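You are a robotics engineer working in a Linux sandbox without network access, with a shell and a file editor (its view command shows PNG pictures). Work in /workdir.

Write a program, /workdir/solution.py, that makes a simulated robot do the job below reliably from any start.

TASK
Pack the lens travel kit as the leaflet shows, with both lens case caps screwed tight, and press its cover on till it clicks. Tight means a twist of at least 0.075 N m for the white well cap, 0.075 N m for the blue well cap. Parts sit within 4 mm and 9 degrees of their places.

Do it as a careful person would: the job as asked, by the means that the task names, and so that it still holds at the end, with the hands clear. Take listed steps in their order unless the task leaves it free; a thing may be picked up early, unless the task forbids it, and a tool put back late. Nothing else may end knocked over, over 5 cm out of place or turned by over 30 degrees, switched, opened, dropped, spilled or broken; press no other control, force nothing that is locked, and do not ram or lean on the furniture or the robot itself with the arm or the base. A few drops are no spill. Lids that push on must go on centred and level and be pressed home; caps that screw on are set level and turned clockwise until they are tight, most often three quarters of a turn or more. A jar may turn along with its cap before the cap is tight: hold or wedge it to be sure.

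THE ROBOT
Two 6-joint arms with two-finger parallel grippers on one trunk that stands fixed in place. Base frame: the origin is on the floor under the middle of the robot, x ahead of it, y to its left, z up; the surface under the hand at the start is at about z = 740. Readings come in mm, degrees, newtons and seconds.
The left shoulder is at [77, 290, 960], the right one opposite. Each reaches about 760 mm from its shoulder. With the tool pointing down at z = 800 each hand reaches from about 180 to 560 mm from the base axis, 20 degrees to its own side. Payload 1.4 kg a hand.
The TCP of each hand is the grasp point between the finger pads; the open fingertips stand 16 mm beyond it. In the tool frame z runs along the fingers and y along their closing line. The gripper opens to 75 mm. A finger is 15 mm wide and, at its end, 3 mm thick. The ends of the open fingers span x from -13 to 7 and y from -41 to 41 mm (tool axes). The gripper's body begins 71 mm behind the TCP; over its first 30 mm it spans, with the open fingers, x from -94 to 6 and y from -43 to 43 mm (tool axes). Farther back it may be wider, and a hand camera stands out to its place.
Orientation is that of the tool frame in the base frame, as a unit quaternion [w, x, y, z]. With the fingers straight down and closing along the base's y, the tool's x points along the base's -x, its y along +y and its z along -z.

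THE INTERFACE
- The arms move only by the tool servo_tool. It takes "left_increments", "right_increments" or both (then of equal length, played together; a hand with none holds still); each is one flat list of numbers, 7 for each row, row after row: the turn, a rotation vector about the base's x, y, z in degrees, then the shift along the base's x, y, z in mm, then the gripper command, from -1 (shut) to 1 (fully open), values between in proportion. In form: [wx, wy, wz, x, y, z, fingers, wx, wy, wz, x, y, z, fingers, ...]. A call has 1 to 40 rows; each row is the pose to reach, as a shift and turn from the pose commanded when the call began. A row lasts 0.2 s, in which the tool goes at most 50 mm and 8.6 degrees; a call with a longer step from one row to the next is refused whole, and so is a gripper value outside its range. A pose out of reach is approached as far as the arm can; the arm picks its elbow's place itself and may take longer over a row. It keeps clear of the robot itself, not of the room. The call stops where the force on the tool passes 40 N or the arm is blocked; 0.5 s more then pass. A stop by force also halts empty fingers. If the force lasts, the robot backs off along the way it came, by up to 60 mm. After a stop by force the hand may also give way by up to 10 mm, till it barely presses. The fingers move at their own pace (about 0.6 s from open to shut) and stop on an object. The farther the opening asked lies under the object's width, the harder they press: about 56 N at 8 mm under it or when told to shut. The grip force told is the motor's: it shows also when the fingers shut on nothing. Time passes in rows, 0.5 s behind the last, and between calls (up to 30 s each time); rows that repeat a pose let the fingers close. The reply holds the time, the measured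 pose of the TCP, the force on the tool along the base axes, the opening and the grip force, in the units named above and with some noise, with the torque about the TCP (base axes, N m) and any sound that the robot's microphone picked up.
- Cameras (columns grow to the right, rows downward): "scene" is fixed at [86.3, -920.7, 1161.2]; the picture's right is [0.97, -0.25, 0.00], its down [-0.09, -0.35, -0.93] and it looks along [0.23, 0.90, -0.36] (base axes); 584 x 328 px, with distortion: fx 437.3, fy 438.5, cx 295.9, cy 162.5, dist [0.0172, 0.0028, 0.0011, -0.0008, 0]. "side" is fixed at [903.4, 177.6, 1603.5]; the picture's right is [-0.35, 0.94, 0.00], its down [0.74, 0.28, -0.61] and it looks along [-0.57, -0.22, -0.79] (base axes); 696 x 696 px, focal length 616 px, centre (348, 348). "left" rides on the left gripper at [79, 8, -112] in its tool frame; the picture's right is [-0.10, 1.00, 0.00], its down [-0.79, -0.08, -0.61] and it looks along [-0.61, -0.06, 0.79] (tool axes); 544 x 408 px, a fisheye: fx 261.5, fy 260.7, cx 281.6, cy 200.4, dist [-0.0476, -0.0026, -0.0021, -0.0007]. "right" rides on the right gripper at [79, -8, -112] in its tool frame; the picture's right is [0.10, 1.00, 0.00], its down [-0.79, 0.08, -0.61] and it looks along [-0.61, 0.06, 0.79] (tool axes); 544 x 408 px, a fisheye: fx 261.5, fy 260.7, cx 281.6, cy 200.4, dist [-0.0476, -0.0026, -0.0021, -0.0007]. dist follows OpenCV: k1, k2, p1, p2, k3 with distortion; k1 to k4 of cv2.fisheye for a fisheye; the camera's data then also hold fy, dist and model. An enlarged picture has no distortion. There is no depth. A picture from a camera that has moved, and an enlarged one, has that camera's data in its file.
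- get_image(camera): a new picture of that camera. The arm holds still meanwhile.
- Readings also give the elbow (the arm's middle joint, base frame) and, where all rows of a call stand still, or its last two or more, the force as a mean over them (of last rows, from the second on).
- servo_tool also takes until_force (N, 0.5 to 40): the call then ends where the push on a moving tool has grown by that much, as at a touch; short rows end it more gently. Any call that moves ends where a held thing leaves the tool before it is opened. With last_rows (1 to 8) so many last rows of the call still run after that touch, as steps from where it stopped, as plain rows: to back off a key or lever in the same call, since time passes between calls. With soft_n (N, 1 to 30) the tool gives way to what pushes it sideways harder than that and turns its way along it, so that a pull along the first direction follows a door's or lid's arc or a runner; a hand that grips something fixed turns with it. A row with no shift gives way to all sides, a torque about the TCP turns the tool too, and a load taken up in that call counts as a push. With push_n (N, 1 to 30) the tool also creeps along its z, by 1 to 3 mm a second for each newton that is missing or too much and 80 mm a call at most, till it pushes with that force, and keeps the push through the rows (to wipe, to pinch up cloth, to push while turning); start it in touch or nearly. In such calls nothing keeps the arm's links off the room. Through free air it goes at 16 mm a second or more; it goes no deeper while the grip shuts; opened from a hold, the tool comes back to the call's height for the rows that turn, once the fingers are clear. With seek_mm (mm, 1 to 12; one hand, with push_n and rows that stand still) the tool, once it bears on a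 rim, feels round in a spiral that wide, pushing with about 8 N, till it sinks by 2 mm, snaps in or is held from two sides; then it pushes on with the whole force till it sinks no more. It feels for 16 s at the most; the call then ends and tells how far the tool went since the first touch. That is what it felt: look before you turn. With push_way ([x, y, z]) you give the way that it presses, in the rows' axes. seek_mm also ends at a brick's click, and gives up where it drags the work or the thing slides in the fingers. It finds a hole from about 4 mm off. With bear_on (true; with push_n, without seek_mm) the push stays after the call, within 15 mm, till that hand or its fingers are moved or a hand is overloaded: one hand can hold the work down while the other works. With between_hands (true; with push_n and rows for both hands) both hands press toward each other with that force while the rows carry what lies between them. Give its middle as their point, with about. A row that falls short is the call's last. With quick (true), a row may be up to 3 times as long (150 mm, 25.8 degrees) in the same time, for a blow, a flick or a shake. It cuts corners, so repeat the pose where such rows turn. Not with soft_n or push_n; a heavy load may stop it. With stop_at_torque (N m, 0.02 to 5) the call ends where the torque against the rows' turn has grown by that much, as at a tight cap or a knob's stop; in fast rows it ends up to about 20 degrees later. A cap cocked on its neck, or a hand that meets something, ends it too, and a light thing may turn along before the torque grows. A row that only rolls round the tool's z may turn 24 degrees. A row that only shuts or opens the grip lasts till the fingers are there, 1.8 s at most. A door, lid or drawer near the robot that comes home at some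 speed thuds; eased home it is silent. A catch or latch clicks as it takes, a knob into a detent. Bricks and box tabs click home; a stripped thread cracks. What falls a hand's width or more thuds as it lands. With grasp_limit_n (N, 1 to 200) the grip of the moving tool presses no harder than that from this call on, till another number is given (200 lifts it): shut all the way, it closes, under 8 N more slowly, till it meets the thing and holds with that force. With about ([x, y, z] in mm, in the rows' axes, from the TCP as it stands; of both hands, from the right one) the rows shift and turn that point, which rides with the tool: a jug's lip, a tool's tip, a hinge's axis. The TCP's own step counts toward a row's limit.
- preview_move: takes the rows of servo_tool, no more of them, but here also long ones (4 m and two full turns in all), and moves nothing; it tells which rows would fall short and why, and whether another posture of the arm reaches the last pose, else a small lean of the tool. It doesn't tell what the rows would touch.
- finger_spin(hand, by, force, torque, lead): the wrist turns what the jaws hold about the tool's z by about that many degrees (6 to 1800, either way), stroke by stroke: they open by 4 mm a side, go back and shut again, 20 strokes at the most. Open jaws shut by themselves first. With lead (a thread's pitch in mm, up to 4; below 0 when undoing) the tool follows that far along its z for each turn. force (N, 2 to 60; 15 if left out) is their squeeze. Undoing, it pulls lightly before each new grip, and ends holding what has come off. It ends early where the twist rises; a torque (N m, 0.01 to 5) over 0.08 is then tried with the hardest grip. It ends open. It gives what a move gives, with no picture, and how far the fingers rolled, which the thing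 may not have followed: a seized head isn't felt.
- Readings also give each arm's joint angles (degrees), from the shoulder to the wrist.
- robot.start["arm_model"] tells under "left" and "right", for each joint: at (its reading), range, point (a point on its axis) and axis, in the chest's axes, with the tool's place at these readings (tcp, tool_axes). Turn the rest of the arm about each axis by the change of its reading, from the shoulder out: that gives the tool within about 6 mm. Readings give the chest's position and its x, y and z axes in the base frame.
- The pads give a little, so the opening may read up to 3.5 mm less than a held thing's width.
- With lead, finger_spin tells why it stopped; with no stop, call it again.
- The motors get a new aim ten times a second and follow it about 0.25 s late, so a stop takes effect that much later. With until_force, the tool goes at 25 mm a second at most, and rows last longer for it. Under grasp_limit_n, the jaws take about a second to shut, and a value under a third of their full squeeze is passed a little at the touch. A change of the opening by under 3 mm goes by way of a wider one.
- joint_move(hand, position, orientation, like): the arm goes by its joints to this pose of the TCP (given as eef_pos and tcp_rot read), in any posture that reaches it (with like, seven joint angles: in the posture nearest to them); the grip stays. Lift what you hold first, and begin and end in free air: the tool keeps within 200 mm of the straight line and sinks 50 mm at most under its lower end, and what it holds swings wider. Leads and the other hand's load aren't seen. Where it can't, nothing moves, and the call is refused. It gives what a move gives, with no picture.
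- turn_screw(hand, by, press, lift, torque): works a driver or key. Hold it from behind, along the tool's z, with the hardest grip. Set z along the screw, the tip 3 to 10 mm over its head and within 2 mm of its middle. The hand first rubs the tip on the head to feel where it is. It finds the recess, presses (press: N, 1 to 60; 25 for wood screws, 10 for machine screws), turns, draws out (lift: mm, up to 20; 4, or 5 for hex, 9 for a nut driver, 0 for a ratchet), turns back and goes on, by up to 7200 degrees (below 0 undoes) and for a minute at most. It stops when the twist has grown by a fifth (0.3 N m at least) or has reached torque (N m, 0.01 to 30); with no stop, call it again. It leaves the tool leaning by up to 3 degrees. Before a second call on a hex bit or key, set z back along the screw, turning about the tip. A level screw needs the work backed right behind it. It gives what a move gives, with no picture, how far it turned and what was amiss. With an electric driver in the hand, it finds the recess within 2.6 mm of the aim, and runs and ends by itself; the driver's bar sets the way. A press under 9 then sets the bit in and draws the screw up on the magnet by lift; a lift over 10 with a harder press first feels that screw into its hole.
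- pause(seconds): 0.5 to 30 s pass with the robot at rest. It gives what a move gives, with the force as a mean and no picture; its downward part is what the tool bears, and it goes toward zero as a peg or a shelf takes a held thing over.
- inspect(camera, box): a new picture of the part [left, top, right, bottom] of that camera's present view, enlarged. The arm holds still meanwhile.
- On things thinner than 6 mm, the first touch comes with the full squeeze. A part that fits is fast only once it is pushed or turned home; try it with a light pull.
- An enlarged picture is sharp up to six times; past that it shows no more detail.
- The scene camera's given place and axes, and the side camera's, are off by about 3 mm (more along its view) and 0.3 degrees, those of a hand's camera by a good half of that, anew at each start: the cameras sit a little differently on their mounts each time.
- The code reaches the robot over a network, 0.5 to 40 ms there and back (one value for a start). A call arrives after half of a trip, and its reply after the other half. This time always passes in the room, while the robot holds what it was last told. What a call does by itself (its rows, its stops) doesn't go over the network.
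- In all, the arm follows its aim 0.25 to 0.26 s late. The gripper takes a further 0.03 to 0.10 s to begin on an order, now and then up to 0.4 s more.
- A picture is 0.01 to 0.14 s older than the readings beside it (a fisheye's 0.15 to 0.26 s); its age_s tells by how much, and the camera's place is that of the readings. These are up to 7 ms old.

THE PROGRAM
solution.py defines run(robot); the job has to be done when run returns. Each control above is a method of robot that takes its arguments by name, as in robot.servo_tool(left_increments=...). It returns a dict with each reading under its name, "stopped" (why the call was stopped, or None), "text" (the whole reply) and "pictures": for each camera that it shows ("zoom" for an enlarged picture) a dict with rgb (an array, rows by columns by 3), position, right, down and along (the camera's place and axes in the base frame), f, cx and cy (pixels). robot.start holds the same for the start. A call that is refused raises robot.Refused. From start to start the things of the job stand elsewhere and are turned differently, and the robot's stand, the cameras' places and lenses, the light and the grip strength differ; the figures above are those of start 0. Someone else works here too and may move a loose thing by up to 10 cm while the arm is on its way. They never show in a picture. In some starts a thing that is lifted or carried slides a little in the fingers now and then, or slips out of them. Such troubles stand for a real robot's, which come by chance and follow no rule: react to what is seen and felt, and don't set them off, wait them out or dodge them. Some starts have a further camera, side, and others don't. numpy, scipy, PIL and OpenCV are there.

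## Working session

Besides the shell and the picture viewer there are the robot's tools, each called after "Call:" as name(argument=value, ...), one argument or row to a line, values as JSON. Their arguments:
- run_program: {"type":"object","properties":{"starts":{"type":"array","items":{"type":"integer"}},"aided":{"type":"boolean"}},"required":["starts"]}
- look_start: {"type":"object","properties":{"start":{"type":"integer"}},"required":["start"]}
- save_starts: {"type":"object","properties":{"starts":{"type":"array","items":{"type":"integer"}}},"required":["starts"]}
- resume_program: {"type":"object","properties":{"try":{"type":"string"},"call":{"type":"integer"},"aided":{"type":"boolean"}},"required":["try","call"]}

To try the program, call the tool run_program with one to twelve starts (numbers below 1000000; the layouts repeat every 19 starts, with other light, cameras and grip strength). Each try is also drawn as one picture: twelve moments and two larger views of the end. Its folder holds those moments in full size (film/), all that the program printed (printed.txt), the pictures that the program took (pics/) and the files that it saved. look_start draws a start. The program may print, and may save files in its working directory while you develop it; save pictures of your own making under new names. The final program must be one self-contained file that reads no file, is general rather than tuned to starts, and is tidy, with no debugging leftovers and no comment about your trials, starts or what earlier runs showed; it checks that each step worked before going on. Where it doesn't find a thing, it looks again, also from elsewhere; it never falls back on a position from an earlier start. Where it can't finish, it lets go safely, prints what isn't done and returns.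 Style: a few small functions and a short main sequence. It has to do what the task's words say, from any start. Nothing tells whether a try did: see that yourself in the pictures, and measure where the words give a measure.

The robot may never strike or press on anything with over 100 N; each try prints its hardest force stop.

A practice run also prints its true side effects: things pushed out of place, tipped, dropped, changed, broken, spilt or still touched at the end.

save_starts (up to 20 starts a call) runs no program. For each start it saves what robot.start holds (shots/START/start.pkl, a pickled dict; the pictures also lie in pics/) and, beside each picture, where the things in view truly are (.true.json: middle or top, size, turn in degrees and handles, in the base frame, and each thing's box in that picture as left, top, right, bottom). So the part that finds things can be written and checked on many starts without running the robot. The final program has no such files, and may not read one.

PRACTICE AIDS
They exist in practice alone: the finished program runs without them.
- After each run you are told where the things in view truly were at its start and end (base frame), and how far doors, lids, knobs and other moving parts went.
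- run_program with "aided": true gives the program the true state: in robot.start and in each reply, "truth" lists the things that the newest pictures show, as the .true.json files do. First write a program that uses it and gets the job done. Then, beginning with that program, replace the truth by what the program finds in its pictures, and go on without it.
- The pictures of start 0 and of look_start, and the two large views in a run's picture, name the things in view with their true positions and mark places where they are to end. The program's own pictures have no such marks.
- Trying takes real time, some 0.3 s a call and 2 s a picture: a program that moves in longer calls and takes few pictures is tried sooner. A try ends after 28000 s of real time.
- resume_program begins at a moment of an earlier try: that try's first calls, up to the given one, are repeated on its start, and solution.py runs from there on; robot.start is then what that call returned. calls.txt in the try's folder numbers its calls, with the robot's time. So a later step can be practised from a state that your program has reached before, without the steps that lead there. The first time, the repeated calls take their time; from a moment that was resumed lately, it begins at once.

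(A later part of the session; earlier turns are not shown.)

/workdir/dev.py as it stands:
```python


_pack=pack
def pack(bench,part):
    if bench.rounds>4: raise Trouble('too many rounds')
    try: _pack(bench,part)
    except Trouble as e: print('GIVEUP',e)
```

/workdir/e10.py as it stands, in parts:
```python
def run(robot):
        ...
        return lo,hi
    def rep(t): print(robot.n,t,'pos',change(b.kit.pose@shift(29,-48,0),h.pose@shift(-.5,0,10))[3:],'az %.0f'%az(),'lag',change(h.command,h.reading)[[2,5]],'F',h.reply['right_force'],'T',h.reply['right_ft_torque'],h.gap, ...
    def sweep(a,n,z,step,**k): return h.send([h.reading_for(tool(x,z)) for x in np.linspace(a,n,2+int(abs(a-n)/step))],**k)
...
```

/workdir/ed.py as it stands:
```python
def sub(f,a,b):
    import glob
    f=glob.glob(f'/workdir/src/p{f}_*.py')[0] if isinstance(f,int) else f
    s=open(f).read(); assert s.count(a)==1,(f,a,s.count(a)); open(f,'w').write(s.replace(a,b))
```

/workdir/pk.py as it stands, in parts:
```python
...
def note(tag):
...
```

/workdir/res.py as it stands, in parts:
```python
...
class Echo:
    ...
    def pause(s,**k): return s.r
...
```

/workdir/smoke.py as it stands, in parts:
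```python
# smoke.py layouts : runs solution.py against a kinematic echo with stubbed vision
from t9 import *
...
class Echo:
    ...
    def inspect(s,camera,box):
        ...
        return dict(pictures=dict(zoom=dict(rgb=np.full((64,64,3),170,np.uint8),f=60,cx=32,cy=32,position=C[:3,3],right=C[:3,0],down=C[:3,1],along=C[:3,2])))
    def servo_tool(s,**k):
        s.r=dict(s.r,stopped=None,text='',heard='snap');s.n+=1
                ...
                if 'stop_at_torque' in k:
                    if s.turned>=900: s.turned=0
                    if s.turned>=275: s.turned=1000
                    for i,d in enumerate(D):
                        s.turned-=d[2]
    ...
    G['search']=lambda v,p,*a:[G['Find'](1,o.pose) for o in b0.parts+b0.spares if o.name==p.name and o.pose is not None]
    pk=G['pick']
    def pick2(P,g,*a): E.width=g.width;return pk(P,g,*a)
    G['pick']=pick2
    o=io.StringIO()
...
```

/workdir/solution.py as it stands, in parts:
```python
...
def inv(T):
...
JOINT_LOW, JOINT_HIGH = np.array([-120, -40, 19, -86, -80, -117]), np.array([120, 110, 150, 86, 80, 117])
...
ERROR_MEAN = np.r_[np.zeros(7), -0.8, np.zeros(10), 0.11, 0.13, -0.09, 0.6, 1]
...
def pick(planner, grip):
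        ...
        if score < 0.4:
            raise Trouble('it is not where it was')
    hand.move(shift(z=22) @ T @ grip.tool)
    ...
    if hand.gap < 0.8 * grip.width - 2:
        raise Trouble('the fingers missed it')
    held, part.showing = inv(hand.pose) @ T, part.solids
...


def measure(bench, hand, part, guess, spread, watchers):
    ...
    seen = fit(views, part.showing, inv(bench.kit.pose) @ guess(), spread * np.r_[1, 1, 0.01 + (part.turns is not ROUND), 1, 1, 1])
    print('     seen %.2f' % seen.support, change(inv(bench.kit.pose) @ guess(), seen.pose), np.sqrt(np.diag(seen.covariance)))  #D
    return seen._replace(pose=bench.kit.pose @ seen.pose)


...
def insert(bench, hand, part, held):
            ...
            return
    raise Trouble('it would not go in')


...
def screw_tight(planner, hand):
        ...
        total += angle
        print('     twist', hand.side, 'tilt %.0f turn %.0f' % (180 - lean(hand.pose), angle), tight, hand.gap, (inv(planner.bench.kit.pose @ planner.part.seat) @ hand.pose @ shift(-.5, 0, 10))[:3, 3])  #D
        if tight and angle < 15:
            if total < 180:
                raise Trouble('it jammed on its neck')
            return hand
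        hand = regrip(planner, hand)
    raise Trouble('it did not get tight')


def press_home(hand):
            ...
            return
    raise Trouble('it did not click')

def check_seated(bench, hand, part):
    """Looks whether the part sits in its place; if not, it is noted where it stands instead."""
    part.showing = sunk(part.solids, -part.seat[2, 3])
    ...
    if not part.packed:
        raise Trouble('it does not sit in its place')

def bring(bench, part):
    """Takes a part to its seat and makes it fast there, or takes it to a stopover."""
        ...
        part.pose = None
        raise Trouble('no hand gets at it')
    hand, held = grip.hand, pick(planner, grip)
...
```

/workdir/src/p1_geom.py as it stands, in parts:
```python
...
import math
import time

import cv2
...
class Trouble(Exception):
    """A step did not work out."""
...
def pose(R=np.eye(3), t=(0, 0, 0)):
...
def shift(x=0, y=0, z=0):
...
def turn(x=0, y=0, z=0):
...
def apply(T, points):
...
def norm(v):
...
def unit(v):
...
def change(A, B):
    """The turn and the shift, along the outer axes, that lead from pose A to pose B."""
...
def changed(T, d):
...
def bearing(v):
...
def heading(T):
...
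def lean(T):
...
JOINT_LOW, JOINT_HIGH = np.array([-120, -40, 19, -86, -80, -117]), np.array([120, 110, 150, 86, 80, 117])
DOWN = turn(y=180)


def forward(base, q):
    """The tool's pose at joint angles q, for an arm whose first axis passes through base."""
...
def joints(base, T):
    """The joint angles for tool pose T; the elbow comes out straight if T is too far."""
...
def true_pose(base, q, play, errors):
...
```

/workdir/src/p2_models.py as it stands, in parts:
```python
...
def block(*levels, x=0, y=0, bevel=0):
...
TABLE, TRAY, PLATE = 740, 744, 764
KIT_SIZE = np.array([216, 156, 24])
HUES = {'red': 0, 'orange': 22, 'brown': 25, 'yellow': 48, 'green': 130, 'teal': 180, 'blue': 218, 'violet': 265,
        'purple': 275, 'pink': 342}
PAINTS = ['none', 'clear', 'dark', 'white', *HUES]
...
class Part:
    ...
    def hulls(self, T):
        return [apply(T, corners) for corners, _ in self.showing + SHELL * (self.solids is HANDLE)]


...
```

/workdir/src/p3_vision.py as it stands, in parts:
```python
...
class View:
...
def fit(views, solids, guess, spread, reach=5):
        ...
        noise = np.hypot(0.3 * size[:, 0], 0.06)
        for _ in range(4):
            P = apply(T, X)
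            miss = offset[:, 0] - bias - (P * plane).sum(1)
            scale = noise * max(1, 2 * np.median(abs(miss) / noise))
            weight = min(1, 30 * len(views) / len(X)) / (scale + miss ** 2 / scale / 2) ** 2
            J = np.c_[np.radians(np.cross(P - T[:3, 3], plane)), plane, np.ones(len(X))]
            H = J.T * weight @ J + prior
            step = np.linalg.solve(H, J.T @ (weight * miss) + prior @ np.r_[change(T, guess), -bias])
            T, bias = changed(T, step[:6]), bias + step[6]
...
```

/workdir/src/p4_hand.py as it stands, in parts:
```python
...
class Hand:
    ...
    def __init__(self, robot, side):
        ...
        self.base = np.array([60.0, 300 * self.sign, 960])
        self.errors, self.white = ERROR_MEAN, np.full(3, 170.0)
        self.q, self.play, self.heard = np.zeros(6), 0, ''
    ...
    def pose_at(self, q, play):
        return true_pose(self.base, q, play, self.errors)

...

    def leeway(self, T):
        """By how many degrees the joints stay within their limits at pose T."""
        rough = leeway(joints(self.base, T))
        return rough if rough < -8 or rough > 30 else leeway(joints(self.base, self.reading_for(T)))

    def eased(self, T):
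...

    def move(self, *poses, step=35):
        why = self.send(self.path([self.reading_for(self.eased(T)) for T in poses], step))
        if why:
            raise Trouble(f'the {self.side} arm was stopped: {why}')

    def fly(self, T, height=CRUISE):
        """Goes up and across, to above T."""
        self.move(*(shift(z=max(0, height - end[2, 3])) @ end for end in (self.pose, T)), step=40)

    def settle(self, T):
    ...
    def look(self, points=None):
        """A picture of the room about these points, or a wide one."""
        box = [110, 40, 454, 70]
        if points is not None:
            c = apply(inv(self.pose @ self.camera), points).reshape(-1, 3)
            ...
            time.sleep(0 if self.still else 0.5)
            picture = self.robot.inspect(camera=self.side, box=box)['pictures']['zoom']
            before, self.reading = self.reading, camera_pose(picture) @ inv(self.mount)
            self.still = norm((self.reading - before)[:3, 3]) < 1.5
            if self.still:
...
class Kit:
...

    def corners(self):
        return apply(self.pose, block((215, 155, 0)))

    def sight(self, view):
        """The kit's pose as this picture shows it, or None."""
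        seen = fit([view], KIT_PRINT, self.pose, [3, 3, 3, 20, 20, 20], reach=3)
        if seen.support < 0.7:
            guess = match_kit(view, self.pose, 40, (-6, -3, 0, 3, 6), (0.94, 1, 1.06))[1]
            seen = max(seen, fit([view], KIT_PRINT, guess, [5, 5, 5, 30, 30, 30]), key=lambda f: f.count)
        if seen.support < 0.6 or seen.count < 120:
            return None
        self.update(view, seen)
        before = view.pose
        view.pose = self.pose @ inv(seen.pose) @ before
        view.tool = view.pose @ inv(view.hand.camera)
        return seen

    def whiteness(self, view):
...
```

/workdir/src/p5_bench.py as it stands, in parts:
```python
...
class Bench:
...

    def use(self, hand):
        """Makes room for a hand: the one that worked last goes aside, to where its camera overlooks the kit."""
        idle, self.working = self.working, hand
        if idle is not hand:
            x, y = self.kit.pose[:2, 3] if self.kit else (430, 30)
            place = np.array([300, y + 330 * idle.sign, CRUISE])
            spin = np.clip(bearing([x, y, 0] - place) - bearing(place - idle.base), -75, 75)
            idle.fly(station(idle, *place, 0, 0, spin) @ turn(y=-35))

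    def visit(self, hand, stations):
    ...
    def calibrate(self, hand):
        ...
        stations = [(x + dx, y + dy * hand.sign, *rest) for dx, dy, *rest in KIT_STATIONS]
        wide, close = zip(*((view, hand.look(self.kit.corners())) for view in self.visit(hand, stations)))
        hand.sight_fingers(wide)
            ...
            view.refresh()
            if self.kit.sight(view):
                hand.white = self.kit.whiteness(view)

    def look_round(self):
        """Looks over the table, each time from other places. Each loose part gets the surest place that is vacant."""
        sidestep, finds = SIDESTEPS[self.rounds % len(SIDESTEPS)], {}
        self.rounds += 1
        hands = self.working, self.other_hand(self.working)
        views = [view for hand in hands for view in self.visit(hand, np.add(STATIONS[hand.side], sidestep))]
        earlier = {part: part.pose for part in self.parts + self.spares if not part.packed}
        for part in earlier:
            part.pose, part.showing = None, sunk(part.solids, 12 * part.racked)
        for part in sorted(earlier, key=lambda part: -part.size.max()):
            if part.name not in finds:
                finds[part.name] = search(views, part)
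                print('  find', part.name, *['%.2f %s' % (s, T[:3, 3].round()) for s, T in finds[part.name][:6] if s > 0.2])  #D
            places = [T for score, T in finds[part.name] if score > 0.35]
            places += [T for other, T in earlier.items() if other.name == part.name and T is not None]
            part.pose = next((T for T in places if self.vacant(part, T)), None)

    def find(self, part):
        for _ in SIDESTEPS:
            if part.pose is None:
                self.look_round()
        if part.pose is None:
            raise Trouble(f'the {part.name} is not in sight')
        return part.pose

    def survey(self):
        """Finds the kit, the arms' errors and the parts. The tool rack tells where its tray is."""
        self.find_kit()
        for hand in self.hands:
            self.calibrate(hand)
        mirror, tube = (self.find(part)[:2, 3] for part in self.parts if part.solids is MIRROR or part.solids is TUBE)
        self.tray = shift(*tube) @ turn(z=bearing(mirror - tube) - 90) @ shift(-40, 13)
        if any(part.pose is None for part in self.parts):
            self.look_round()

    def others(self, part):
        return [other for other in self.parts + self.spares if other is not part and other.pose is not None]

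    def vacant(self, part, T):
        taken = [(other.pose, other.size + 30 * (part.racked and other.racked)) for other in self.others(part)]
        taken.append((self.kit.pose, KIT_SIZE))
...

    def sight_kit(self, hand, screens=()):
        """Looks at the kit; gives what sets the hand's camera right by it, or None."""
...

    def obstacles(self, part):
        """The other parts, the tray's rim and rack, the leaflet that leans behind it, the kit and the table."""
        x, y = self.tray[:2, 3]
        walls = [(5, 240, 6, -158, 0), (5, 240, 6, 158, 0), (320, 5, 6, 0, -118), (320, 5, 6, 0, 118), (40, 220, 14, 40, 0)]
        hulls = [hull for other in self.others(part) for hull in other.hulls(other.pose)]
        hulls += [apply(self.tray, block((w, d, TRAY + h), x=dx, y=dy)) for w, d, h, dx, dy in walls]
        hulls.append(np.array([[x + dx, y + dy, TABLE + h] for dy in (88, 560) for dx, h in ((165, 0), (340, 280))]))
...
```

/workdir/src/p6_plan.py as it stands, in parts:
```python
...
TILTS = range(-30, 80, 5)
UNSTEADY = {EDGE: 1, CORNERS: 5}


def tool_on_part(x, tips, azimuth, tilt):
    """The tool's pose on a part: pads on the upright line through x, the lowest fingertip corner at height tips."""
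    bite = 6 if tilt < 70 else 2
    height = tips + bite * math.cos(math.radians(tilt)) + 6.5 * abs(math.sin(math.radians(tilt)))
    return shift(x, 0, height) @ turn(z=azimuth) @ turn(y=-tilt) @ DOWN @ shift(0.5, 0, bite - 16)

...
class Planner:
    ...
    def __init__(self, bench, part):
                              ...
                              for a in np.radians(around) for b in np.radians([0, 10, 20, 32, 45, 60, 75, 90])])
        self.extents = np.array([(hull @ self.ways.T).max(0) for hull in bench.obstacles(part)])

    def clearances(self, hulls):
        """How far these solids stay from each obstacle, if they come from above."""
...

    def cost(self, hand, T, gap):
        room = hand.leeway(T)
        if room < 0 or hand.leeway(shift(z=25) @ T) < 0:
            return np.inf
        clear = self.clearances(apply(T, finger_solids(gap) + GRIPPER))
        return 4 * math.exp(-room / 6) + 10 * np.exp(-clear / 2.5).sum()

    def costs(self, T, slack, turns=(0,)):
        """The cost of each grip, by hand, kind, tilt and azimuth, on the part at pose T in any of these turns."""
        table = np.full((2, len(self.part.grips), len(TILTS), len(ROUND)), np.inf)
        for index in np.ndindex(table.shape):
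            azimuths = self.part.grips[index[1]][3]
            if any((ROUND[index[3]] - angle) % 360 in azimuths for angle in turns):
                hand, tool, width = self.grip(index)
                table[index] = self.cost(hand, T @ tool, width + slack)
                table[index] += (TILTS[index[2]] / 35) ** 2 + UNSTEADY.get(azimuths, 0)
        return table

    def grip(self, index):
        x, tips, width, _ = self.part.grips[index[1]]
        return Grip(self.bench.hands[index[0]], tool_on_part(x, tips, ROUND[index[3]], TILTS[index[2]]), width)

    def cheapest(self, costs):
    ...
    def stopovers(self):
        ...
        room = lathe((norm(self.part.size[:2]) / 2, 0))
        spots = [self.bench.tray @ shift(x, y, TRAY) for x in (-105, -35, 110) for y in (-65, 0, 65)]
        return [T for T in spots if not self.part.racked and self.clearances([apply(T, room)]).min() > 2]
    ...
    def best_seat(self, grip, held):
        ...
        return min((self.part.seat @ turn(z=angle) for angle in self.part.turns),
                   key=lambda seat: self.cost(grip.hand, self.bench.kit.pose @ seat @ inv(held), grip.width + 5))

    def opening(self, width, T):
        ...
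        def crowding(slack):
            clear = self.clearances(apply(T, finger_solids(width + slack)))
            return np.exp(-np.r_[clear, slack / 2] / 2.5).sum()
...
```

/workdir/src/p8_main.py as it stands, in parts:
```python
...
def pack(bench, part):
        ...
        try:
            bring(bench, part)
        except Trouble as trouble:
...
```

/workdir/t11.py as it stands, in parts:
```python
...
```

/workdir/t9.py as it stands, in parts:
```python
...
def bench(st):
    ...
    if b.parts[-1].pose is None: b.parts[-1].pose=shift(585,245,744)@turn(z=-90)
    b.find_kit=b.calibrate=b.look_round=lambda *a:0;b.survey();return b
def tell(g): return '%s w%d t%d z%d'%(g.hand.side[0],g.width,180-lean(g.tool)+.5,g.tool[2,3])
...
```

```bash
cd /workdir
cat > q.py <<'E'
from ed import sub
sub(1,'''DOWN = turn(y=180)
''','''STIFFNESS = np.array([80, 80, 80, 10, 10, 10])  # N m per radian
INWARD_SWING = 68  # Farther in, an arm comes close to the trunk.
DOWN = turn(y=180)
''')
sub(2,'''        return [apply(T, corners) for corners, _ in self.showing + SHELL * (self.solids is HANDLE)]
''','''        return [apply(T, corners) for corners, _ in self.showing + SHELL * (self.solids is HANDLE)]
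''')
sub(4,"self.errors, self.white = ERROR_MEAN, np.full(3, 170.0)","self.errors, self.drift, self.white = ERROR_MEAN, np.eye(4), np.full(3, 170.0)")
sub(4,"return true_pose(self.base, q, play, self.errors)","return self.drift @ true_pose(self.base, q, play, self.errors)")
sub(4,'''    def leeway(self, T):
        """By how many degrees the joints stay within their limits at pose T."""
        rough = leeway(joints(self.base, T))
        return rough if rough < -8 or rough > 30 else leeway(joints(self.base, self.reading_for(T)))
''','''    def pushing(self, T, force):
        """The command under which the soft joints make the tool, held up at pose T, push with this force."""
        reading = self.reading_for(T)
        q = joints(self.base, reading)
        levers = np.array([(forward(self.base, q + d) - forward(self.base, q))[:3, 3] for d in np.eye(6)])
        torques = np.degrees(levers @ force) / 1000
        return forward(self.base, np.clip(q + np.degrees(torques / STIFFNESS), JOINT_LOW, JOINT_HIGH))

    def leeway(self, T):
        """By how many degrees the joints stay within their limits at pose T."""
        q = joints(self.base, T)
        if -8 < leeway(q) < 30:
            q = joints(self.base, self.reading_for(T))
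        return min(leeway(q), INWARD_SWING + self.sign * q[0])
''')
sub(4,'''    def move(self, *poses, step=35):
        why = self.send(self.path([self.reading_for(self.eased(T)) for T in poses], step))
        if why:
            raise Trouble(f'the {self.side} arm was stopped: {why}')

    def fly(self, T, height=CRUISE):
        """Goes up and across, to above T."""
        self.move(*(shift(z=max(0, height - end[2, 3])) @ end for end in (self.pose, T)), step=40)
''','''    def play_out(self, *commands, step):
        why = self.send(self.path(list(commands), step))
        if why:
            raise Trouble(f'the {self.side} arm was stopped: {why}')

    def move(self, *poses, step=35):
        self.play_out(*(self.reading_for(self.eased(T)) for T in poses), step=step)

    def rest(self):
        """Waits till the arm has stopped swinging."""
        for _ in range(5):
            if not self.still:
                before = self.reading
                self.note(self.robot.pause(seconds=0.5))
                self.still = norm((self.reading - before)[:3, 3]) < 1.2

    def fly(self, T, height=CRUISE):
        """Goes up and across, to above T. Where it comes to rest tells the robot's own command, which stops shift."""
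        self.drift = np.eye(4)
        for _ in range(3):
            self.move(*(shift(z=max(0, height - end[2, 3])) @ end for end in (self.pose, T)), step=40)
            self.rest()
            off = change(self.command, self.reading)
            print('     flown', off)  #D
            if norm(off[:3]) < 2.5 and norm(off[3:]) < 9:
                self.command = changed(self.command, off * np.repeat([0.4, 0.15], 3))
                return
            self.command = self.reading
''')
sub(4,'''        for _ in range(4):
            time.sleep(0 if self.still else 0.5)
            picture = self.robot.inspect(camera=self.side, box=box)['pictures']['zoom']
            before, self.reading = self.reading, camera_pose(picture) @ inv(self.mount)
            self.still = norm((self.reading - before)[:3, 3]) < 1.5
            if self.still:
                break
        self.q''','''        picture = self.robot.inspect(camera=self.side, box=box)['pictures']['zoom']
        self.reading = camera_pose(picture) @ inv(self.mount)
        self.q''')
sub(4,"        box = [110, 40, 454, 70]\n","        self.rest()\n        box = [110, 40, 454, 70]\n")
sub(1,"import time\n","")
sub(4,'''    def corners(self):
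        return apply(self.pose, block((215, 155, 0)))

    def sight(self, view):
        """The kit's pose as this picture shows it, or None."""
        seen = fit([view], KIT_PRINT, self.pose, [3, 3, 3, 20, 20, 20], reach=3)
        if seen.support < 0.7:
            guess = match_kit(view, self.pose, 40, (-6, -3, 0, 3, 6), (0.94, 1, 1.06))[1]
            seen = max(seen, fit([view], KIT_PRINT, guess, [5, 5, 5, 30, 30, 30]), key=lambda f: f.count)
        if seen.support < 0.6 or seen.count < 120:
            return None
        self.update(view, seen)
        before = view.pose
        view.pose = self.pose @ inv(seen.pose) @ before
        view.tool = view.pose @ inv(view.hand.camera)
        return seen
''','''    def sight(self, view, guess):
        """Tells whether this picture shows the kit near the guess; if so, its camera's pose is set right by it."""
        seen = fit([view], KIT_BASE, guess, [3, 3, 3, 20, 20, 20], reach=3)
        if seen.support < 0.7:
            guess = match_kit(view, guess, 40, range(-9, 10, 3), (0.94, 1, 1.06)).pose
            seen = max(seen, fit([view], KIT_BASE, guess, [5, 5, 5, 30, 30, 30]), key=lambda f: f.count)
        print('     kit', view.hand.side, '%.2f' % seen.support, seen.count, change(self.pose, seen.pose))  #D
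        if seen.support < 0.6 or seen.count < 90:
            return False
        self.update(view, seen)
        view.pose = self.pose @ inv(seen.pose) @ view.pose
        return True
''')
sub(2,"KIT_SIZE = np.array([216, 156, 24])\n","KIT_SIZE = np.array([216, 156, 24])\nKIT_CORNERS = block((220, 160, -24), (220, 160, 0))\n")
# bench
sub(5,"hand.look(self.kit.corners())) for view","hand.look(corners)) for view")
sub(5,"        wide, close = zip","        corners = apply(self.kit.pose, KIT_CORNERS)\n        wide, close = zip")
sub(5,"            if self.kit.sight(view):","            if self.kit.sight(view, self.kit.pose):")
sub(5,'''    def use(self, hand):
        """Makes room for a hand: the one that worked last goes aside, to where its camera overlooks the kit."""
        idle, self.working = self.working, hand
        if idle is not hand:
            x, y = self.kit.pose[:2, 3] if self.kit else (430, 30)
            place = np.array([300, y + 330 * idle.sign, CRUISE])
            spin = np.clip(bearing([x, y, 0] - place) - bearing(place - idle.base), -75, 75)
            idle.fly(station(idle, *place, 0, 0, spin) @ turn(y=-35))
''','''    def parking(self, hand):
        """Where an idle hand waits: aside, with its camera overlooking the kit."""
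        x, y = self.kit.pose[:2, 3] if self.kit else (430, 30)
        place = np.array([300, y + 330 * hand.sign, 970])
        spin = np.clip(bearing([x, y, 0] - place) - bearing(place - hand.base), -75, 75)
        return station(hand, *place, 0, 0, spin) @ turn(y=-52)

    def use(self, hand):
        """Makes room for a hand."""
        idle, self.working = self.working, hand
        if idle is not hand:
            idle.fly(self.parking(idle))
''')
s=open('src/p5_bench.py').read()
a=s.index('    def look_round');b=s.index('    def others')
s=s[:a]+'''    def look_round(self):
        """Looks over the table, each time from other places. Each loose part gets the surest place that is vacant."""
        sidestep, finds = SIDESTEPS[self.rounds % len(SIDESTEPS)], {}
        self.rounds += 1
        hands = self.working, self.other_hand(self.working)
        views = [view for hand in hands for view in self.visit(hand, np.add(STATIONS[hand.side], sidestep))]
        earlier = {part: part.pose for part in self.parts + self.spares if not part.packed}
        for part in earlier:
            part.pose, part.showing = None, sunk(part.solids, 12 * part.racked)
        for part in sorted(earlier, key=lambda part: -part.size.max()):
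            if part.name not in finds:
                finds[part.name] = search(views, part)
                print('  find', part.name, *['%.2f %s' % (s, T[:3, 3].round()) for s, T in finds[part.name][:6] if s > 0.2])  #D
            places = [T for score, T in finds[part.name] if score > 0.4]
            places += [T for other, T in earlier.items() if other.name == part.name and T is not None]
            part.pose = next((T for T in places if self.vacant(part, T)), None)
        self.find_tray(views)

    def find_tray(self, views):
        """Fits the rim of the tray under the tool rack; the mirror and the tube in that rack tell about where it is."""
        mirror, tube = (part for part in self.parts if part.solids is MIRROR or part.solids is TUBE)
        if all(part.pose is not None and not part.packed for part in (mirror, tube)):
            along = bearing((mirror.pose - tube.pose)[:, 3]) - 90
            self.tray = shift(*tube.pose[:2, 3], TABLE) @ turn(z=along) @ shift(-40, 13)
        if self.tray is not None:
            near = views_of(views, self.tray[:3, 3], 6)
            seen = fit(near, TRAY_RIM, self.tray, [0.01, 0.01, 3, 10, 10, 0.01], 10)
            print('  find tray %.2f' % seen.support, change(self.tray, seen.pose))  #D
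            self.tray = seen.pose if seen.support > 0.4 else self.tray

    def find(self, part):
        for _ in SIDESTEPS:
            if part.pose is None:
                self.look_round()
        if part.pose is None:
            raise Trouble(f'the {part.name} is not in sight')

    def survey(self):
        """Finds the kit, the arms' errors and the parts."""
        self.find_kit()
        for hand in self.hands:
            self.calibrate(hand)
        for part in self.parts:
            self.find(part)

'''+s[b:]
a=s.index('    def sight_kit');b=s.index('    def obstacles')
s=s[:a]+'''    def sight_kit(self, hand, screens=(), guess=None):
        """Looks at the kit and sets the hand's pose right by it; tells whether it was in sight."""
        guess = self.kit.pose if guess is None else guess
        packed = [part for part in self.parts if part.packed]
        view = hand.look(apply(guess, KIT_CORNERS))
        view.hide([hull for part in packed for hull in part.hulls(guess @ part.seat)] + list(screens))
        if not self.kit.sight(view, guess):
            return False
        hand.drift = view.pose @ inv(hand.pose @ hand.camera) @ hand.drift
        for part in packed:
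            part.pose = self.kit.pose @ part.seat
        return True

    def follow_kit(self, hand, screens=()):
        """Makes sure of the kit's place. If it is gone from there, each hand looks for it round about."""
        if self.sight_kit(hand, screens):
            return
        for watcher in (hand, self.other_hand(hand)):
            guess = match_kit(watcher.look(), self.kit.pose, 130, range(-60, 65, 5)).pose
            if self.sight_kit(watcher, screens, guess) or self.sight_kit(watcher, screens):
                return
        raise Trouble("the kit's base is not in sight")

'''+s[b:]
s=s.replace('''        walls = [(5, 240, 6, -158, 0), (5, 240, 6, 158, 0), (320, 5, 6, 0, -118), (320, 5, 6, 0, 118), (40, 220, 14, 40, 0)]
''','''        walls = [(4, 238, 10, -157.5, 0), (4, 238, 10, 157.5, 0), (318, 4, 10, 0, -117.5), (318, 4, 10, 0, 117.5),
                 (40, 220, 18, 40, 0)]
''').replace("block((w, d, TRAY + h), x=dx","block((w, d, h), x=dx")
open('src/p5_bench.py','w').write(s)
# planner
sub(6,"UNSTEADY = {EDGE: 1, CORNERS: 5}\n","")
sub(6,'''def tool_on_part(x, tips, azimuth, tilt):
    """The tool's pose on a part: pads on the upright line through x, the lowest fingertip corner at height tips."""
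    bite = 6 if tilt < 70 else 2
    height = tips + bite * math.cos(math.radians(tilt)) + 6.5 * abs(math.sin(math.radians(tilt)))
    return shift(x, 0, height)''','''def tool_on_part(hold, azimuth, tilt):
    """The tool's pose on a part: its pads on an upright line, the lowest fingertip corner at the hold's height."""
    bite = 6 if tilt < 70 else 2
    height = hold.tips + bite * math.cos(math.radians(tilt)) + 6.5 * abs(math.sin(math.radians(tilt)))
    return shift(hold.x, 0, height)''')
sub(6,'''bench.obstacles(part)])
''','''bench.obstacles(part)])
        self.idle = {hand: bench.parking(bench.other_hand(hand)) for hand in bench.hands}
''')
sub(6,'''    def cost(self, hand, T, gap):
        room = hand.leeway(T)
        if room < 0 or hand.leeway(shift(z=25) @ T) < 0:
            return np.inf
        clear = self.clearances(apply(T, finger_solids(gap) + GRIPPER))
        return 4 * math.exp(-room / 6) + 10 * np.exp(-clear / 2.5).sum()
''','''    def cost(self, hand, T, width, slack=5):
        room = hand.leeway(T)
        if room < 0 or hand.leeway(shift(z=25) @ T) < 0:
            return np.inf
        clear = self.clearances(apply(T, finger_solids(width, slack) + GRIPPER))
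        apart = norm((T - self.idle[hand])[:2, 3])
        return 4 * math.exp(-room / 6) + 10 * np.exp(-clear / 2.5).sum() + 10 * math.exp((130 - apart) / 15)
''')
sub(6,"len(self.part.grips), len","len(self.part.holds), len")
sub(6,"by hand, kind, tilt","by hand, hold, tilt")
sub(6,'''            azimuths = self.part.grips[index[1]][3]
            if any((ROUND[index[3]] - angle) % 360 in azimuths for angle in turns):
                hand, tool, width = self.grip(index)
                table[index] = self.cost(hand, T @ tool, width + slack)
                table[index] += (TILTS[index[2]] / 35) ** 2 + UNSTEADY.get(azimuths, 0)
''','''            hold = self.part.holds[index[1]]
            if any((ROUND[index[3]] - angle) % 360 in hold.bearings for angle in turns):
                hand, tool, width = self.grip(index)
                table[index] = self.cost(hand, T @ tool, width, slack) + (TILTS[index[2]] / 35) ** 2 + hold.risk
''')
sub(6,'''        x, tips, width, _ = self.part.grips[index[1]]
        return Grip(self.bench.hands[index[0]], tool_on_part(x, tips, ROUND[index[3]], TILTS[index[2]]), width)
''','''        hold = self.part.holds[index[1]]
        return Grip(self.bench.hands[index[0]], tool_on_part(hold, ROUND[index[3]], TILTS[index[2]]), hold.width)
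''')
sub(6,"shift(x, y, TRAY) for","shift(x, y, TRAY - TABLE) for")
sub(6,"@ inv(held), grip.width + 5))","@ inv(held), grip.width))")
sub(6,"finger_solids(width + slack)","finger_solids(width, slack)")
E
python3 q.py
cat > src/p7_skills.py <<'E'


# ---------------------------------------------------------------- handling a part

TIGHT = 0.18  # N m; well over what the caps need, as the torque is only reckoned from the motors
CAP_PRESS = 10  # N; keeps the lens case wedged in its pocket


class Errand:
    """The way of one part, from where it stands to its seat. held is its pose in the tool's frame."""

    def __init__(self, bench, part):
        self.bench, self.part, self.planner = bench, part, Planner(bench, part)
        self.hand = self.held = None

    @property
    def seat(self):
        return self.bench.kit.pose @ self.part.seat

    def close_on(self, width):
        self.hand.grip(0)
        print('     gap', self.hand.gap, self.hand.reply[self.hand.side + '_grasp_force'])  #D
        if not 0.8 * width - 2 < self.hand.gap < width + 1.5:
            self.hand.grip(self.hand.gap + 8)
            raise Trouble('the fingers missed it')

    def pick(self, grip):
        """Takes the part after a close look."""
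        bench, part, hand, views = self.bench, self.part, grip.hand, []
        self.hand = hand
        bench.use(hand)
        hand.opening = self.planner.opening(grip.width, part.pose @ grip.tool)
        T, part.pose = part.pose, None
        for approach in (hand.fly, hand.move):
            approach(shift(z=42) @ T @ grip.tool)
            views.append(bench.look_at(hand, part, T))
            old = T  #D
            score, T = stand(views, part, T, 8)
            print('     pre %.2f %.2f' % (score, paint_share(views[-1], part, T)), change(old, T), 'z %.1f' % T[2, 3])  #D
            if score < 0.4:
                raise Trouble('it is not where it was')
        hand.move(shift(z=22) @ T @ grip.tool)
        hand.settle(T @ grip.tool)
        self.close_on(grip.width)
        x, _, z = (inv(hand.pose) @ T @ grip.tool)[:3, 3]
        self.held, part.showing = shift(x, 0, z) @ inv(grip.tool), part.solids
        hand.move(shift(z=25) @ hand.pose, step=8)

    def measure(self, guess, spread, both=True):
        """Fits the part against the kit. The guess is a function, since the kit and the hand are set right first."""
        bench, hand, other = self.bench, self.hand, self.bench.other_hand(self.hand)
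        solids = [apply(guess(), corners) for corners, _ in self.part.showing]
        gripper = list(apply(hand.pose, finger_solids(hand.gap) + GRIPPER))
        bench.follow_kit(hand, solids)
        views = [bench.look_at(hand, self.part, guess())]
        if both and bench.sight_kit(other, solids + gripper):
            views.append(bench.look_at(other, self.part, guess(), gripper))
        seen = max((fit(views, self.part.showing, guess(), spread, reach) for reach in (3, 9)), key=lambda f: f.count)
        print('     seen %.2f' % seen.support, [len(trace(v, self.part.showing, seen.pose, 1)) for v in views], change(guess(), seen.pose))  #D
        return seen

    def sight_held(self, both=True):
        """Looks how the part sits in the fingers. It can slide and swivel along the pads, but not across them."""
        across = self.held[1, :3] ** 2
        swivel = 3 if self.part.solids is CASE or self.part.solids is WIPES and across.max() < 0.99 else 0.1
        spread = np.r_[0.3 + 3 * across[:2], swivel, (2.5 if both else 1) / (1 + 3 * across ** 4)]
        seen = self.measure(lambda: self.hand.pose @ self.held, spread, both)
        if self.hand.gap < 2 or seen.support < 0.3:
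            raise Trouble('it is no longer held as it should be')
        self.held = inv(self.hand.pose) @ seen.pose

    def sunk_below(self, T):
        return (T - self.hand.pose @ self.held)[2, 3]

    def peck(self, aim):
        """Lowers the part onto its seat's mouth.

        A snug part comes down leaning and a little short, so that its lowest edge drops in. It is then pushed on
        against the far wall and set upright.
        """
        def tool(way, depth, leaning, short):
            tilt = np.degrees(np.cross([0, 0, 1], 1.4 * leaning * way / self.part.size))
            return aim @ shift(*-short * way) @ shift(z=-depth) @ turn(*tilt) @ inv(self.held)

        ways = [np.r_[self.part.snug * signs, 0] for signs in itertools.product((-1, 1), repeat=2)]
        way = min(ways, key=lambda way: self.planner.cost(self.hand, tool(way, 0, 1, 0), self.hand.gap, 0))
        stages = [(-8, 1, 2.3, 0), (7, 1, 2.3, 0), (8, 1, 0, 3), (8, 1, 0, 3), (12, 0, 0, 1.5), (14, 0, 0, 0)]
        self.hand.play_out(*(self.hand.pushing(tool(way, *stage), push * aim[:3, :3] @ unit(way))
                             for *stage, push in stages), step=3.5)
        print('     peck', way[:2], (inv(self.seat) @ aim)[:2, 3], change(np.eye(4), inv(self.seat) @ self.hand.pose @ self.held))  #D

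    def insert(self):
        """Carries the part over its seat, measures it there and feels for the mouth in a widening spiral."""
        hand = self.hand
        depth = -self.part.seat[2, 3] if self.part.seat[2, 3] < 0 else 9
        for _ in range(3):
            before = self.seat
            hand.fly(self.seat @ inv(self.held), 945 if self.part.solids is HANDLE else CRUISE)
            self.sight_held(both=False)
            if norm((self.seat - before)[:3, 3]) < 10:
                break
        hand.move(*(shift(z=depth + z) @ self.seat @ inv(self.held) for z in (60, 25, 8)), step=20)
        for tries in range(15):
            if tries % 3 == 0:
                self.sight_held()
            mouth = shift(z=depth) @ self.seat
            self.peck(shift(*apply(turn(z=137 * tries), [0.8 * math.sqrt(tries * (tries % 3 > 0)), 0, 0])) @ mouth)
            if self.sunk_below(mouth) > np.clip(depth / 2, 4, 7):
                hand.move(shift(z=-8) @ self.seat @ inv(self.held), step=4)
                print('     home', change(np.eye(4), inv(self.seat) @ hand.pose @ self.held))  #D
                if self.sunk_below(self.seat) > -4.5:
                    return
            hand.move(shift(z=12) @ mouth @ inv(self.held), step=7)
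        raise Trouble('it would not go in')

    def let_go(self):
        hand = self.hand
        hand.send(hand.path([shift(z=-3) @ hand.reading], 10))
        hand.grip(self.planner.opening(hand.gap + 1, hand.pose))
        hand.move(shift(z=40) @ hand.pose, step=10)

    def regrip(self):
        """Grips the cap anew, where a hand has the longest stroke ahead of it."""
        bench, planner = self.bench, self.planner
        self.let_go()
        bench.follow_kit(self.hand, self.part.hulls(self.seat))
        costs = planner.costs(self.seat, 8)[:, :1]
        strokes = np.cumprod([turned(costs, -angle) < 15 for angle in range(0, 195, 15)], axis=0).sum(0)
        costs[bench.hands.index(self.hand)] -= 3
        self.hand, tool, width = planner.cheapest(costs - 2 * strokes + (np.array(TILTS)[:, None] / 18) ** 2)
        height = 0 if self.hand is bench.working else CRUISE
        bench.use(self.hand)
        self.hand.opening, self.held = planner.opening(width, self.seat @ tool), inv(tool)
        self.hand.fly(shift(z=30) @ self.seat @ tool, height)
        bench.follow_kit(self.hand, self.part.hulls(self.seat))
        self.hand.settle(self.seat @ tool)
        self.close_on(width)

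    def twist(self):
        """Presses the cap down and turns it clockwise; tells how far, and whether it met the set torque."""
        hand, start = self.hand, self.hand.pose
        arc = (self.seat @ turn(z=-angle) @ inv(self.seat) @ start for angle in np.arange(0, 200, 2.5))
        arc = itertools.takewhile(lambda T: self.planner.cost(hand, shift(z=3) @ T, hand.gap, 0) < 25, arc)
        commands = [hand.pushing(T, [0, 0, -CAP_PRESS]) for T in arc]
        hand.play_out(*commands[:1], step=8)
        why = hand.send(commands, stop_at_torque=TIGHT)
        return (20 - heading(hand.pose @ inv(start))) % 360 - 20, 'torque' in (why or '')

    def screw_tight(self):
        """Turns the cap, stroke by stroke, till a fresh grip meets the set torque at once."""
        total = 0
        for _ in range(10):
            self.regrip()
            angle, tight = self.twist()
            total += angle
            print('     twist', self.hand.side, 'tilt %.0f turn %.0f' % (180 - lean(self.hand.pose), angle), tight, self.hand.gap, (inv(self.seat) @ self.hand.pose @ self.held)[:3, 3])  #D
            if tight and angle < 15:
                if total < 180:
                    raise Trouble('it jammed on its neck')
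                return
        raise Trouble('it did not get tight')

    def press_home(self):
        """Presses on the cover, harder each time, till it has clicked."""
        hand, T = self.hand, self.hand.pose
        for force in (12, 18, 25):
            hand.send(hand.path([hand.pushing(T, [0, 0, -force])] * 2, 6))
            if 'snap' in hand.heard or 'click' in hand.heard:
                return
        raise Trouble('it did not click')

    def check_seated(self):
        """Looks whether the part sits in its place; if not, it is noted where it stands instead."""
        part = self.part
        part.showing = sunk(part.solids, -part.seat[2, 3])
        seen = self.measure(lambda: self.seat, [2, 2, 0.5, 1, 1, 3])
        off = change(self.seat, seen.pose)
        part.pose = seen.pose if seen.support > 0.3 else None
        part.packed = part.pose is not None and norm(off[:3]) < 8 and norm(off[3:]) < 4
        if not part.packed:
            raise Trouble('it does not sit in its place')

    def set_down(self, T):
        self.hand.fly(T @ inv(self.held))
        self.hand.move(*(shift(z=z) @ T @ inv(self.held) for z in (20, -5)), step=8)
        self.let_go()
        self.part.pose = T

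    def run(self):
        """Takes the part to its seat and makes it fast there, or takes it to a stopover."""
        part = self.part
        cost, grip, stopover = self.planner.plan()
        print('==', part.name, REC.n, grip.hand.side, 'cost %.1f width %d tilt %.0f z %.0f' % (cost, grip.width, 180 - lean(grip.tool), grip.tool[2, 3]), part.pose[:3, 3], 'HOP' * (stopover is not None))  #D
        if cost > 1000:
            part.pose = None
            raise Trouble('no hand gets at it')
        self.pick(grip)
        if stopover is not None:
            return self.set_down(stopover)
        part.seat, self.hand.heard = self.planner.best_seat(grip, self.held), ''
        self.insert()
        if part.name.endswith('cap'):
            self.screw_tight()
        elif part.solids is HANDLE:
            self.press_home()
        self.let_go()
        self.check_seated()
E
python3 - <<'E'
import sys; sys.path.insert(0,'/workdir')
from ed import sub
sub(8,"            bring(bench, part)","            Errand(bench, part).run()")
sub('smoke.py',"    def servo_tool(s","    def pause(s,**k): s.n+=1;s.t+=.5;return s.r\n    def servo_tool(s")
sub('smoke.py',"""    pk=G['pick']
    def pick2(P,g,*a): E.width=g.width;return pk(P,g,*a)
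    G['pick']=pick2""","""    pk=G['Errand'].pick
    def pick2(P,g,*a): E.width=g.width;E.turned=0;return pk(P,g,*a)
    G['Errand'].pick=pick2""")
sub('smoke.py',"""                    if s.turned>=900: s.turned=0
                    if s.turned>=275: s.turned=1000
""","")
sub('t9.py',"b.find_kit=b.calibrate=b.look_round=lambda *a:0;b.survey();return b","""import off;f=off.fit;off.fit=lambda v,s,g,*a:Fit(g,0,0,0)
    import io,contextlib
    with contextlib.redirect_stdout(io.StringIO()): b.find_tray([])
    off.fit=f;return b""")
E
./build.sh dev.py rec.py; export OMP_NUM_THREADS=1; python3 smoke.py 3 10 > tmp/a 2>&1 & python3 t9.py 9 10 17 13 > tmp/b 2>&1; wait; cat tmp/a tmp/b | cut -c1-900
```

```text
3 | calls | 786 | pics | 281 | t 740 | twist right tilt 5 turn 185 False 31.5 [ 22.71 -10.35 - | twist right tilt 2 turn 92 True 31.5 [  6.68  -1.82 -22 | twist right tilt 3 turn 0 True 31.5 [  6.91 -10.86 -22. | twist right tilt 9 turn 187 False 31.5 [  4.68 -19.97 - | twist right tilt 3 turn 90 True 31.5 [  1.65 -10.59 -18 | twist right tilt 6 turn -0 True 31.5 [ -1.94 -14.8  -18 | The kit is packed and its cover has clicked on.
10 | calls | 790 | pics | 281 | t 759 | twist left tilt 13 turn 187 False 31.5 [ -3.29 -21.03 - | twist left tilt 5 turn 90 True 31.5 [ -6.31 -19.9  -39. | twist left tilt 10 turn -0 True 31.5 [ -7.07 -20.02 -39 | twist right tilt 10 turn 185 False 31.5 [-21.91 -11.81 | twist right tilt 3 turn 92 True 31.5 [-13.07  -6.02 -36 | twist right tilt 6 turn 0 True 31.5 [-18.17  -3.94 -36. | The kit is packed and its cover has clicked on.
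9; wipes c70 r w37 t65 z51 HOP [ 451. -303.]; cleaner  c5 r w19 t55 z65 ; t39
10; solution c4 r w19 t50 z65 ; cleaner  cinf r w19 t30 z68 ; t22
17; saline b c177 r w19 t75 z69 ; t22
13; cleaner  c4 r w19 t50 z65 ; t22
```

Call:
run_program(
  starts=[0,1,2,12],
  aided=true,
)

```text
start 0: the program ran to its end; ended at 1034 s after 830 calls; force stops 0; side effects: none; picture: runs/023_start0/film.png
truly, at the start (base frame, mm): travel kit base middle [443.0, -10.0, 752.0], turned 178.0 degrees; blue lens blister middle [361.0, 384.0, 769.0], turned -93.0 degrees; purple lens blister middle [359.0, 340.0, 769.0], turned -93.0 degrees; purple lens blister middle [357.0, 296.0, 769.0], turned -93.0 degrees; blue lens blister middle [353.0, 208.0, 769.0], turned -93.0 degrees; purple lens blister middle [309.0, 386.0, 769.0], turned -93.0 degrees; blue lens blister middle [307.0, 342.0, 769.0], turned -93.0 degrees; blue lens blister middle [303.0, 255.0, 769.0], turned -93.0 degrees; purple lens blister middle [301.0, 211.0, 769.0], turned -93.0 degrees; sealed solution bottle middle [553.0, -191.0, 779.0], turned 4.0 degrees; sealed saline bottle middle [286.0, -194.0, 779.0], turned -115.0 degrees; sealed cleaner bottle middle [465.0, -451.0, 775.0], turned 105.0 degrees; sealed drops bottle middle [536.0, -300.0, 774.0], turned -173.0 degrees; tweezers tube middle [465.0, -283.0, 779.0], turned -90.0 degrees; lens wand middle [465.0, -348.0, 774.0], turned -90.0 degrees; pocket mirror middle [465.0, -203.0, 778.0], turned -90.0 degrees
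truly, at the end (base frame, mm): travel kit base middle [443.0, -7.0, 752.0], turned 179.0 degrees; blue lens blister middle [522.0, -13.0, 770.0], turned 179.0 degrees; purple lens blister middle [474.0, 28.0, 770.0], turned 178.0 degrees; purple lens blister middle [472.0, -12.0, 770.0], turned 179.0 degrees; blue lens blister middle [522.0, 47.0, 770.0], turned 178.0 degrees; purple lens blister middle [475.0, 48.0, 770.0], turned 178.0 degrees; blue lens blister middle [523.0, 27.0, 770.0], turned 179.0 degrees; blue lens blister middle [522.0, 7.0, 770.0], turned 179.0 degrees; purple lens blister middle [473.0, 9.0, 770.0], turned 178.0 degrees; sealed solution bottle middle [519.0, -57.0, 781.0], turned 18.0 degrees; sealed saline bottle middle [474.0, -55.0, 781.0], turned -25.0 degrees; sealed cleaner bottle middle [431.0, -54.0, 781.0], turned 148.0 degrees; sealed drops bottle middle [390.0, -54.0, 776.0], turned -175.0 degrees; tweezers tube middle [356.0, -56.0, 779.0], turned 133.0 degrees; lens wand middle [356.0, -20.0, 774.0], turned -17.0 degrees; pocket mirror middle [401.0, -21.0, 778.0], turned 178.0 degrees


































































































































































































































































































































































































































































































































































































































































































































































































































































































































































































































































































































































































































































































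





































































































































































































































































































































































































































































































































































































































































































































































































































































































































































































































































































































































































































































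calls 830 real 1942 cpu 95

start 1: the program ran to its end; ended at 949 s after 798 calls; force stops 0; side effects: none; picture: runs/023_start1/film.png
truly, at the start (base frame, mm): travel kit base middle [412.0, -75.0, 752.0], turned -99.0 degrees; blue lens blister middle [295.0, 288.0, 769.0], turned -86.0 degrees; purple lens blister middle [298.0, 245.0, 769.0], turned -86.0 degrees; purple lens blister middle [302.0, 201.0, 769.0], turned -86.0 degrees; blue lens blister middle [308.0, 113.0, 769.0], turned -86.0 degrees; purple lens blister middle [243.0, 285.0, 769.0], turned -86.0 degrees; blue lens blister middle [246.0, 241.0, 769.0], turned -86.0 degrees; blue lens blister middle [253.0, 153.0, 769.0], turned -86.0 degrees; purple lens blister middle [256.0, 109.0, 769.0], turned -86.0 degrees; sealed solution bottle middle [659.0, -378.0, 775.0], turned 111.0 degrees; sealed saline bottle middle [281.0, -201.0, 775.0], turned -108.0 degrees; sealed cleaner bottle middle [444.0, -224.0, 775.0], turned -88.0 degrees; sealed drops bottle middle [502.0, -461.0, 774.0], turned -81.0 degrees; tweezers tube middle [415.0, -383.0, 779.0], turned -90.0 degrees; lens wand middle [415.0, -448.0, 774.0], turned -90.0 degrees; pocket mirror middle [415.0, -303.0, 778.0], turned -90.0 degrees
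truly, at the end (base frame, mm): travel kit base middle [408.0, -74.0, 752.0], turned -99.0 degrees; blue lens blister middle [425.0, 3.0, 770.0], turned -99.0 degrees; purple lens blister middle [417.0, -44.0, 770.0], turned -99.0 degrees; purple lens blister middle [377.0, -39.0, 770.0], turned -99.0 degrees; blue lens blister middle [384.0, 9.0, 770.0], turned -99.0 degrees; purple lens blister middle [358.0, -35.0, 770.0], turned -99.0 degrees; blue lens blister middle [405.0, 6.0, 770.0], turned -99.0 degrees; blue lens blister middle [365.0, 12.0, 770.0], turned -99.0 degrees; purple lens blister middle [397.0, -42.0, 770.0], turned -99.0 degrees; sealed solution bottle middle [468.0, -3.0, 781.0], turned -138.0 degrees; sealed saline bottle middle [461.0, -48.0, 781.0], turned 168.0 degrees; sealed cleaner bottle middle [454.0, -92.0, 781.0], turned -97.0 degrees; sealed drops bottle middle [448.0, -132.0, 776.0], turned -74.0 degrees; tweezers tube middle [447.0, -167.0, 779.0], turned -38.0 degrees; lens wand middle [412.0, -161.0, 774.0], turned -85.0 degrees; pocket mirror middle [418.0, -118.0, 778.0], turned -99.0 degrees




























































































































































































































































































































































































































































































































































































































































































































































































































































































































































































































































































































































































































































































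











































































































































































































































































































































































































































































































































































































































































































































































































































































































































































































































































































































































































































































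calls 798 real 1749 cpu 91

start 2: the program ran to its end; ended at 949 s after 806 calls; force stops 0; side effects: none; picture: runs/023_start2/film.png
truly, at the start (base frame, mm): travel kit base middle [496.0, -59.0, 752.0], turned -81.0 degrees; blue lens blister middle [412.0, 346.0, 769.0], turned -93.0 degrees; purple lens blister middle [409.0, 303.0, 769.0], turned -93.0 degrees; purple lens blister middle [407.0, 259.0, 769.0], turned -93.0 degrees; blue lens blister middle [402.0, 171.0, 769.0], turned -93.0 degrees; purple lens blister middle [360.0, 349.0, 769.0], turned -93.0 degrees; blue lens blister middle [357.0, 305.0, 769.0], turned -93.0 degrees; blue lens blister middle [352.0, 218.0, 769.0], turned -93.0 degrees; purple lens blister middle [350.0, 174.0, 769.0], turned -93.0 degrees; sealed solution bottle middle [685.0, -292.0, 775.0], turned 96.0 degrees; sealed saline bottle middle [485.0, -544.0, 775.0], turned -62.0 degrees; sealed cleaner bottle middle [744.0, -383.0, 775.0], turned -134.0 degrees; sealed drops bottle middle [472.0, -262.0, 774.0], turned 147.0 degrees; tweezers tube middle [515.0, -333.0, 779.0], turned -90.0 degrees; lens wand middle [515.0, -398.0, 774.0], turned -90.0 degrees; pocket mirror middle [515.0, -253.0, 778.0], turned -90.0 degrees
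truly, at the end (base frame, mm): travel kit base middle [491.0, -58.0, 752.0], turned -79.0 degrees; blue lens blister middle [422.0, 8.0, 770.0], turned -79.0 degrees; purple lens blister middle [490.0, -28.0, 770.0], turned -79.0 degrees; purple lens blister middle [470.0, -32.0, 770.0], turned -79.0 degrees; blue lens blister middle [441.0, 12.0, 770.0], turned -79.0 degrees; purple lens blister middle [430.0, -39.0, 770.0], turned -79.0 degrees; blue lens blister middle [481.0, 19.0, 770.0], turned -79.0 degrees; blue lens blister middle [461.0, 15.0, 770.0], turned -79.0 degrees; purple lens blister middle [450.0, -35.0, 770.0], turned -79.0 degrees; sealed solution bottle middle [524.0, 28.0, 781.0], turned 168.0 degrees; sealed saline bottle middle [533.0, -16.0, 781.0], turned -20.0 degrees; sealed cleaner bottle middle [541.0, -61.0, 781.0], turned -107.0 degrees; sealed drops bottle middle [548.0, -100.0, 776.0], turned -172.0 degrees; tweezers tube middle [558.0, -132.0, 779.0], turned -79.0 degrees; lens wand middle [523.0, -139.0, 774.0], turned -78.0 degrees; pocket mirror middle [514.0, -96.0, 778.0], turned -80.0 degrees


























































































































































































































































































































































































































































































































































































































































































































































































































































































































































































































































































































































































































































































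













































































































































































































































































































































































































































































































































































































































































































































































































































































































































































































































































































































































































































































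calls 806 real 1789 cpu 89

start 12: the program ran to its end; ended at 1521 s after 882 calls; force stops 0; side effects: none; picture: runs/023_start12/film.png
truly, at the start (base frame, mm): travel kit base middle [526.0, -25.0, 752.0], turned -119.0 degrees; blue lens blister middle [449.0, 343.0, 769.0], turned -86.0 degrees; purple lens blister middle [451.0, 299.0, 769.0], turned -86.0 degrees; purple lens blister middle [454.0, 255.0, 769.0], turned -86.0 degrees; blue lens blister middle [460.0, 167.0, 769.0], turned -86.0 degrees; purple lens blister middle [397.0, 340.0, 769.0], turned -86.0 degrees; blue lens blister middle [400.0, 296.0, 769.0], turned -86.0 degrees; blue lens blister middle [405.0, 208.0, 769.0], turned -86.0 degrees; purple lens blister middle [408.0, 164.0, 769.0], turned -86.0 degrees; sealed solution bottle middle [483.0, -257.0, 779.0], turned 41.0 degrees; sealed saline bottle middle [666.0, -309.0, 779.0], turned -163.0 degrees; sealed cleaner bottle middle [467.0, -362.0, 779.0], turned 41.0 degrees; sealed drops bottle middle [635.0, -189.0, 770.0], turned -80.0 degrees; tweezers tube middle [565.0, -333.0, 779.0], turned -90.0 degrees; lens wand middle [565.0, -398.0, 774.0], turned -90.0 degrees; pocket mirror middle [565.0, -253.0, 778.0], turned -90.0 degrees
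truly, at the end (base frame, mm): travel kit base middle [514.0, -14.0, 752.0], turned -114.0 degrees; blue lens blister middle [590.0, 28.0, 767.0], turned -118.0 degrees; purple lens blister middle [451.0, 299.0, 769.0], turned -86.0 degrees; purple lens blister middle [454.0, 255.0, 769.0], turned -86.0 degrees; blue lens blister middle [550.0, 56.0, 770.0], turned -114.0 degrees; purple lens blister middle [397.0, 340.0, 769.0], turned -86.0 degrees; blue lens blister middle [579.0, 41.0, 774.0], turned -116.0 degrees; blue lens blister middle [651.0, 13.0, 743.0], turned -110.0 degrees; purple lens blister middle [408.0, 164.0, 769.0], turned -86.0 degrees; sealed solution bottle middle [483.0, -257.0, 779.0], turned 41.0 degrees; sealed saline bottle middle [666.0, -309.0, 779.0], turned -163.0 degrees; sealed cleaner bottle middle [467.0, -362.0, 779.0], turned 41.0 degrees; sealed drops bottle middle [635.0, -189.0, 770.0], turned -80.0 degrees; tweezers tube middle [565.0, -333.0, 779.0], turned -90.0 degrees; lens wand middle [565.0, -398.0, 774.0], turned -90.0 degrees; pocket mirror middle [565.0, -253.0, 778.0], turned -90.0 degrees


















































































































































































































































































































































































































































































































































































































































































































































































































































































































































































































































































































































































































































































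




















































































































































































































































































































































































































































































































































































































































































































































































































































































































































































































































































































































































































































































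calls 882 real 2539 cpu 190
```

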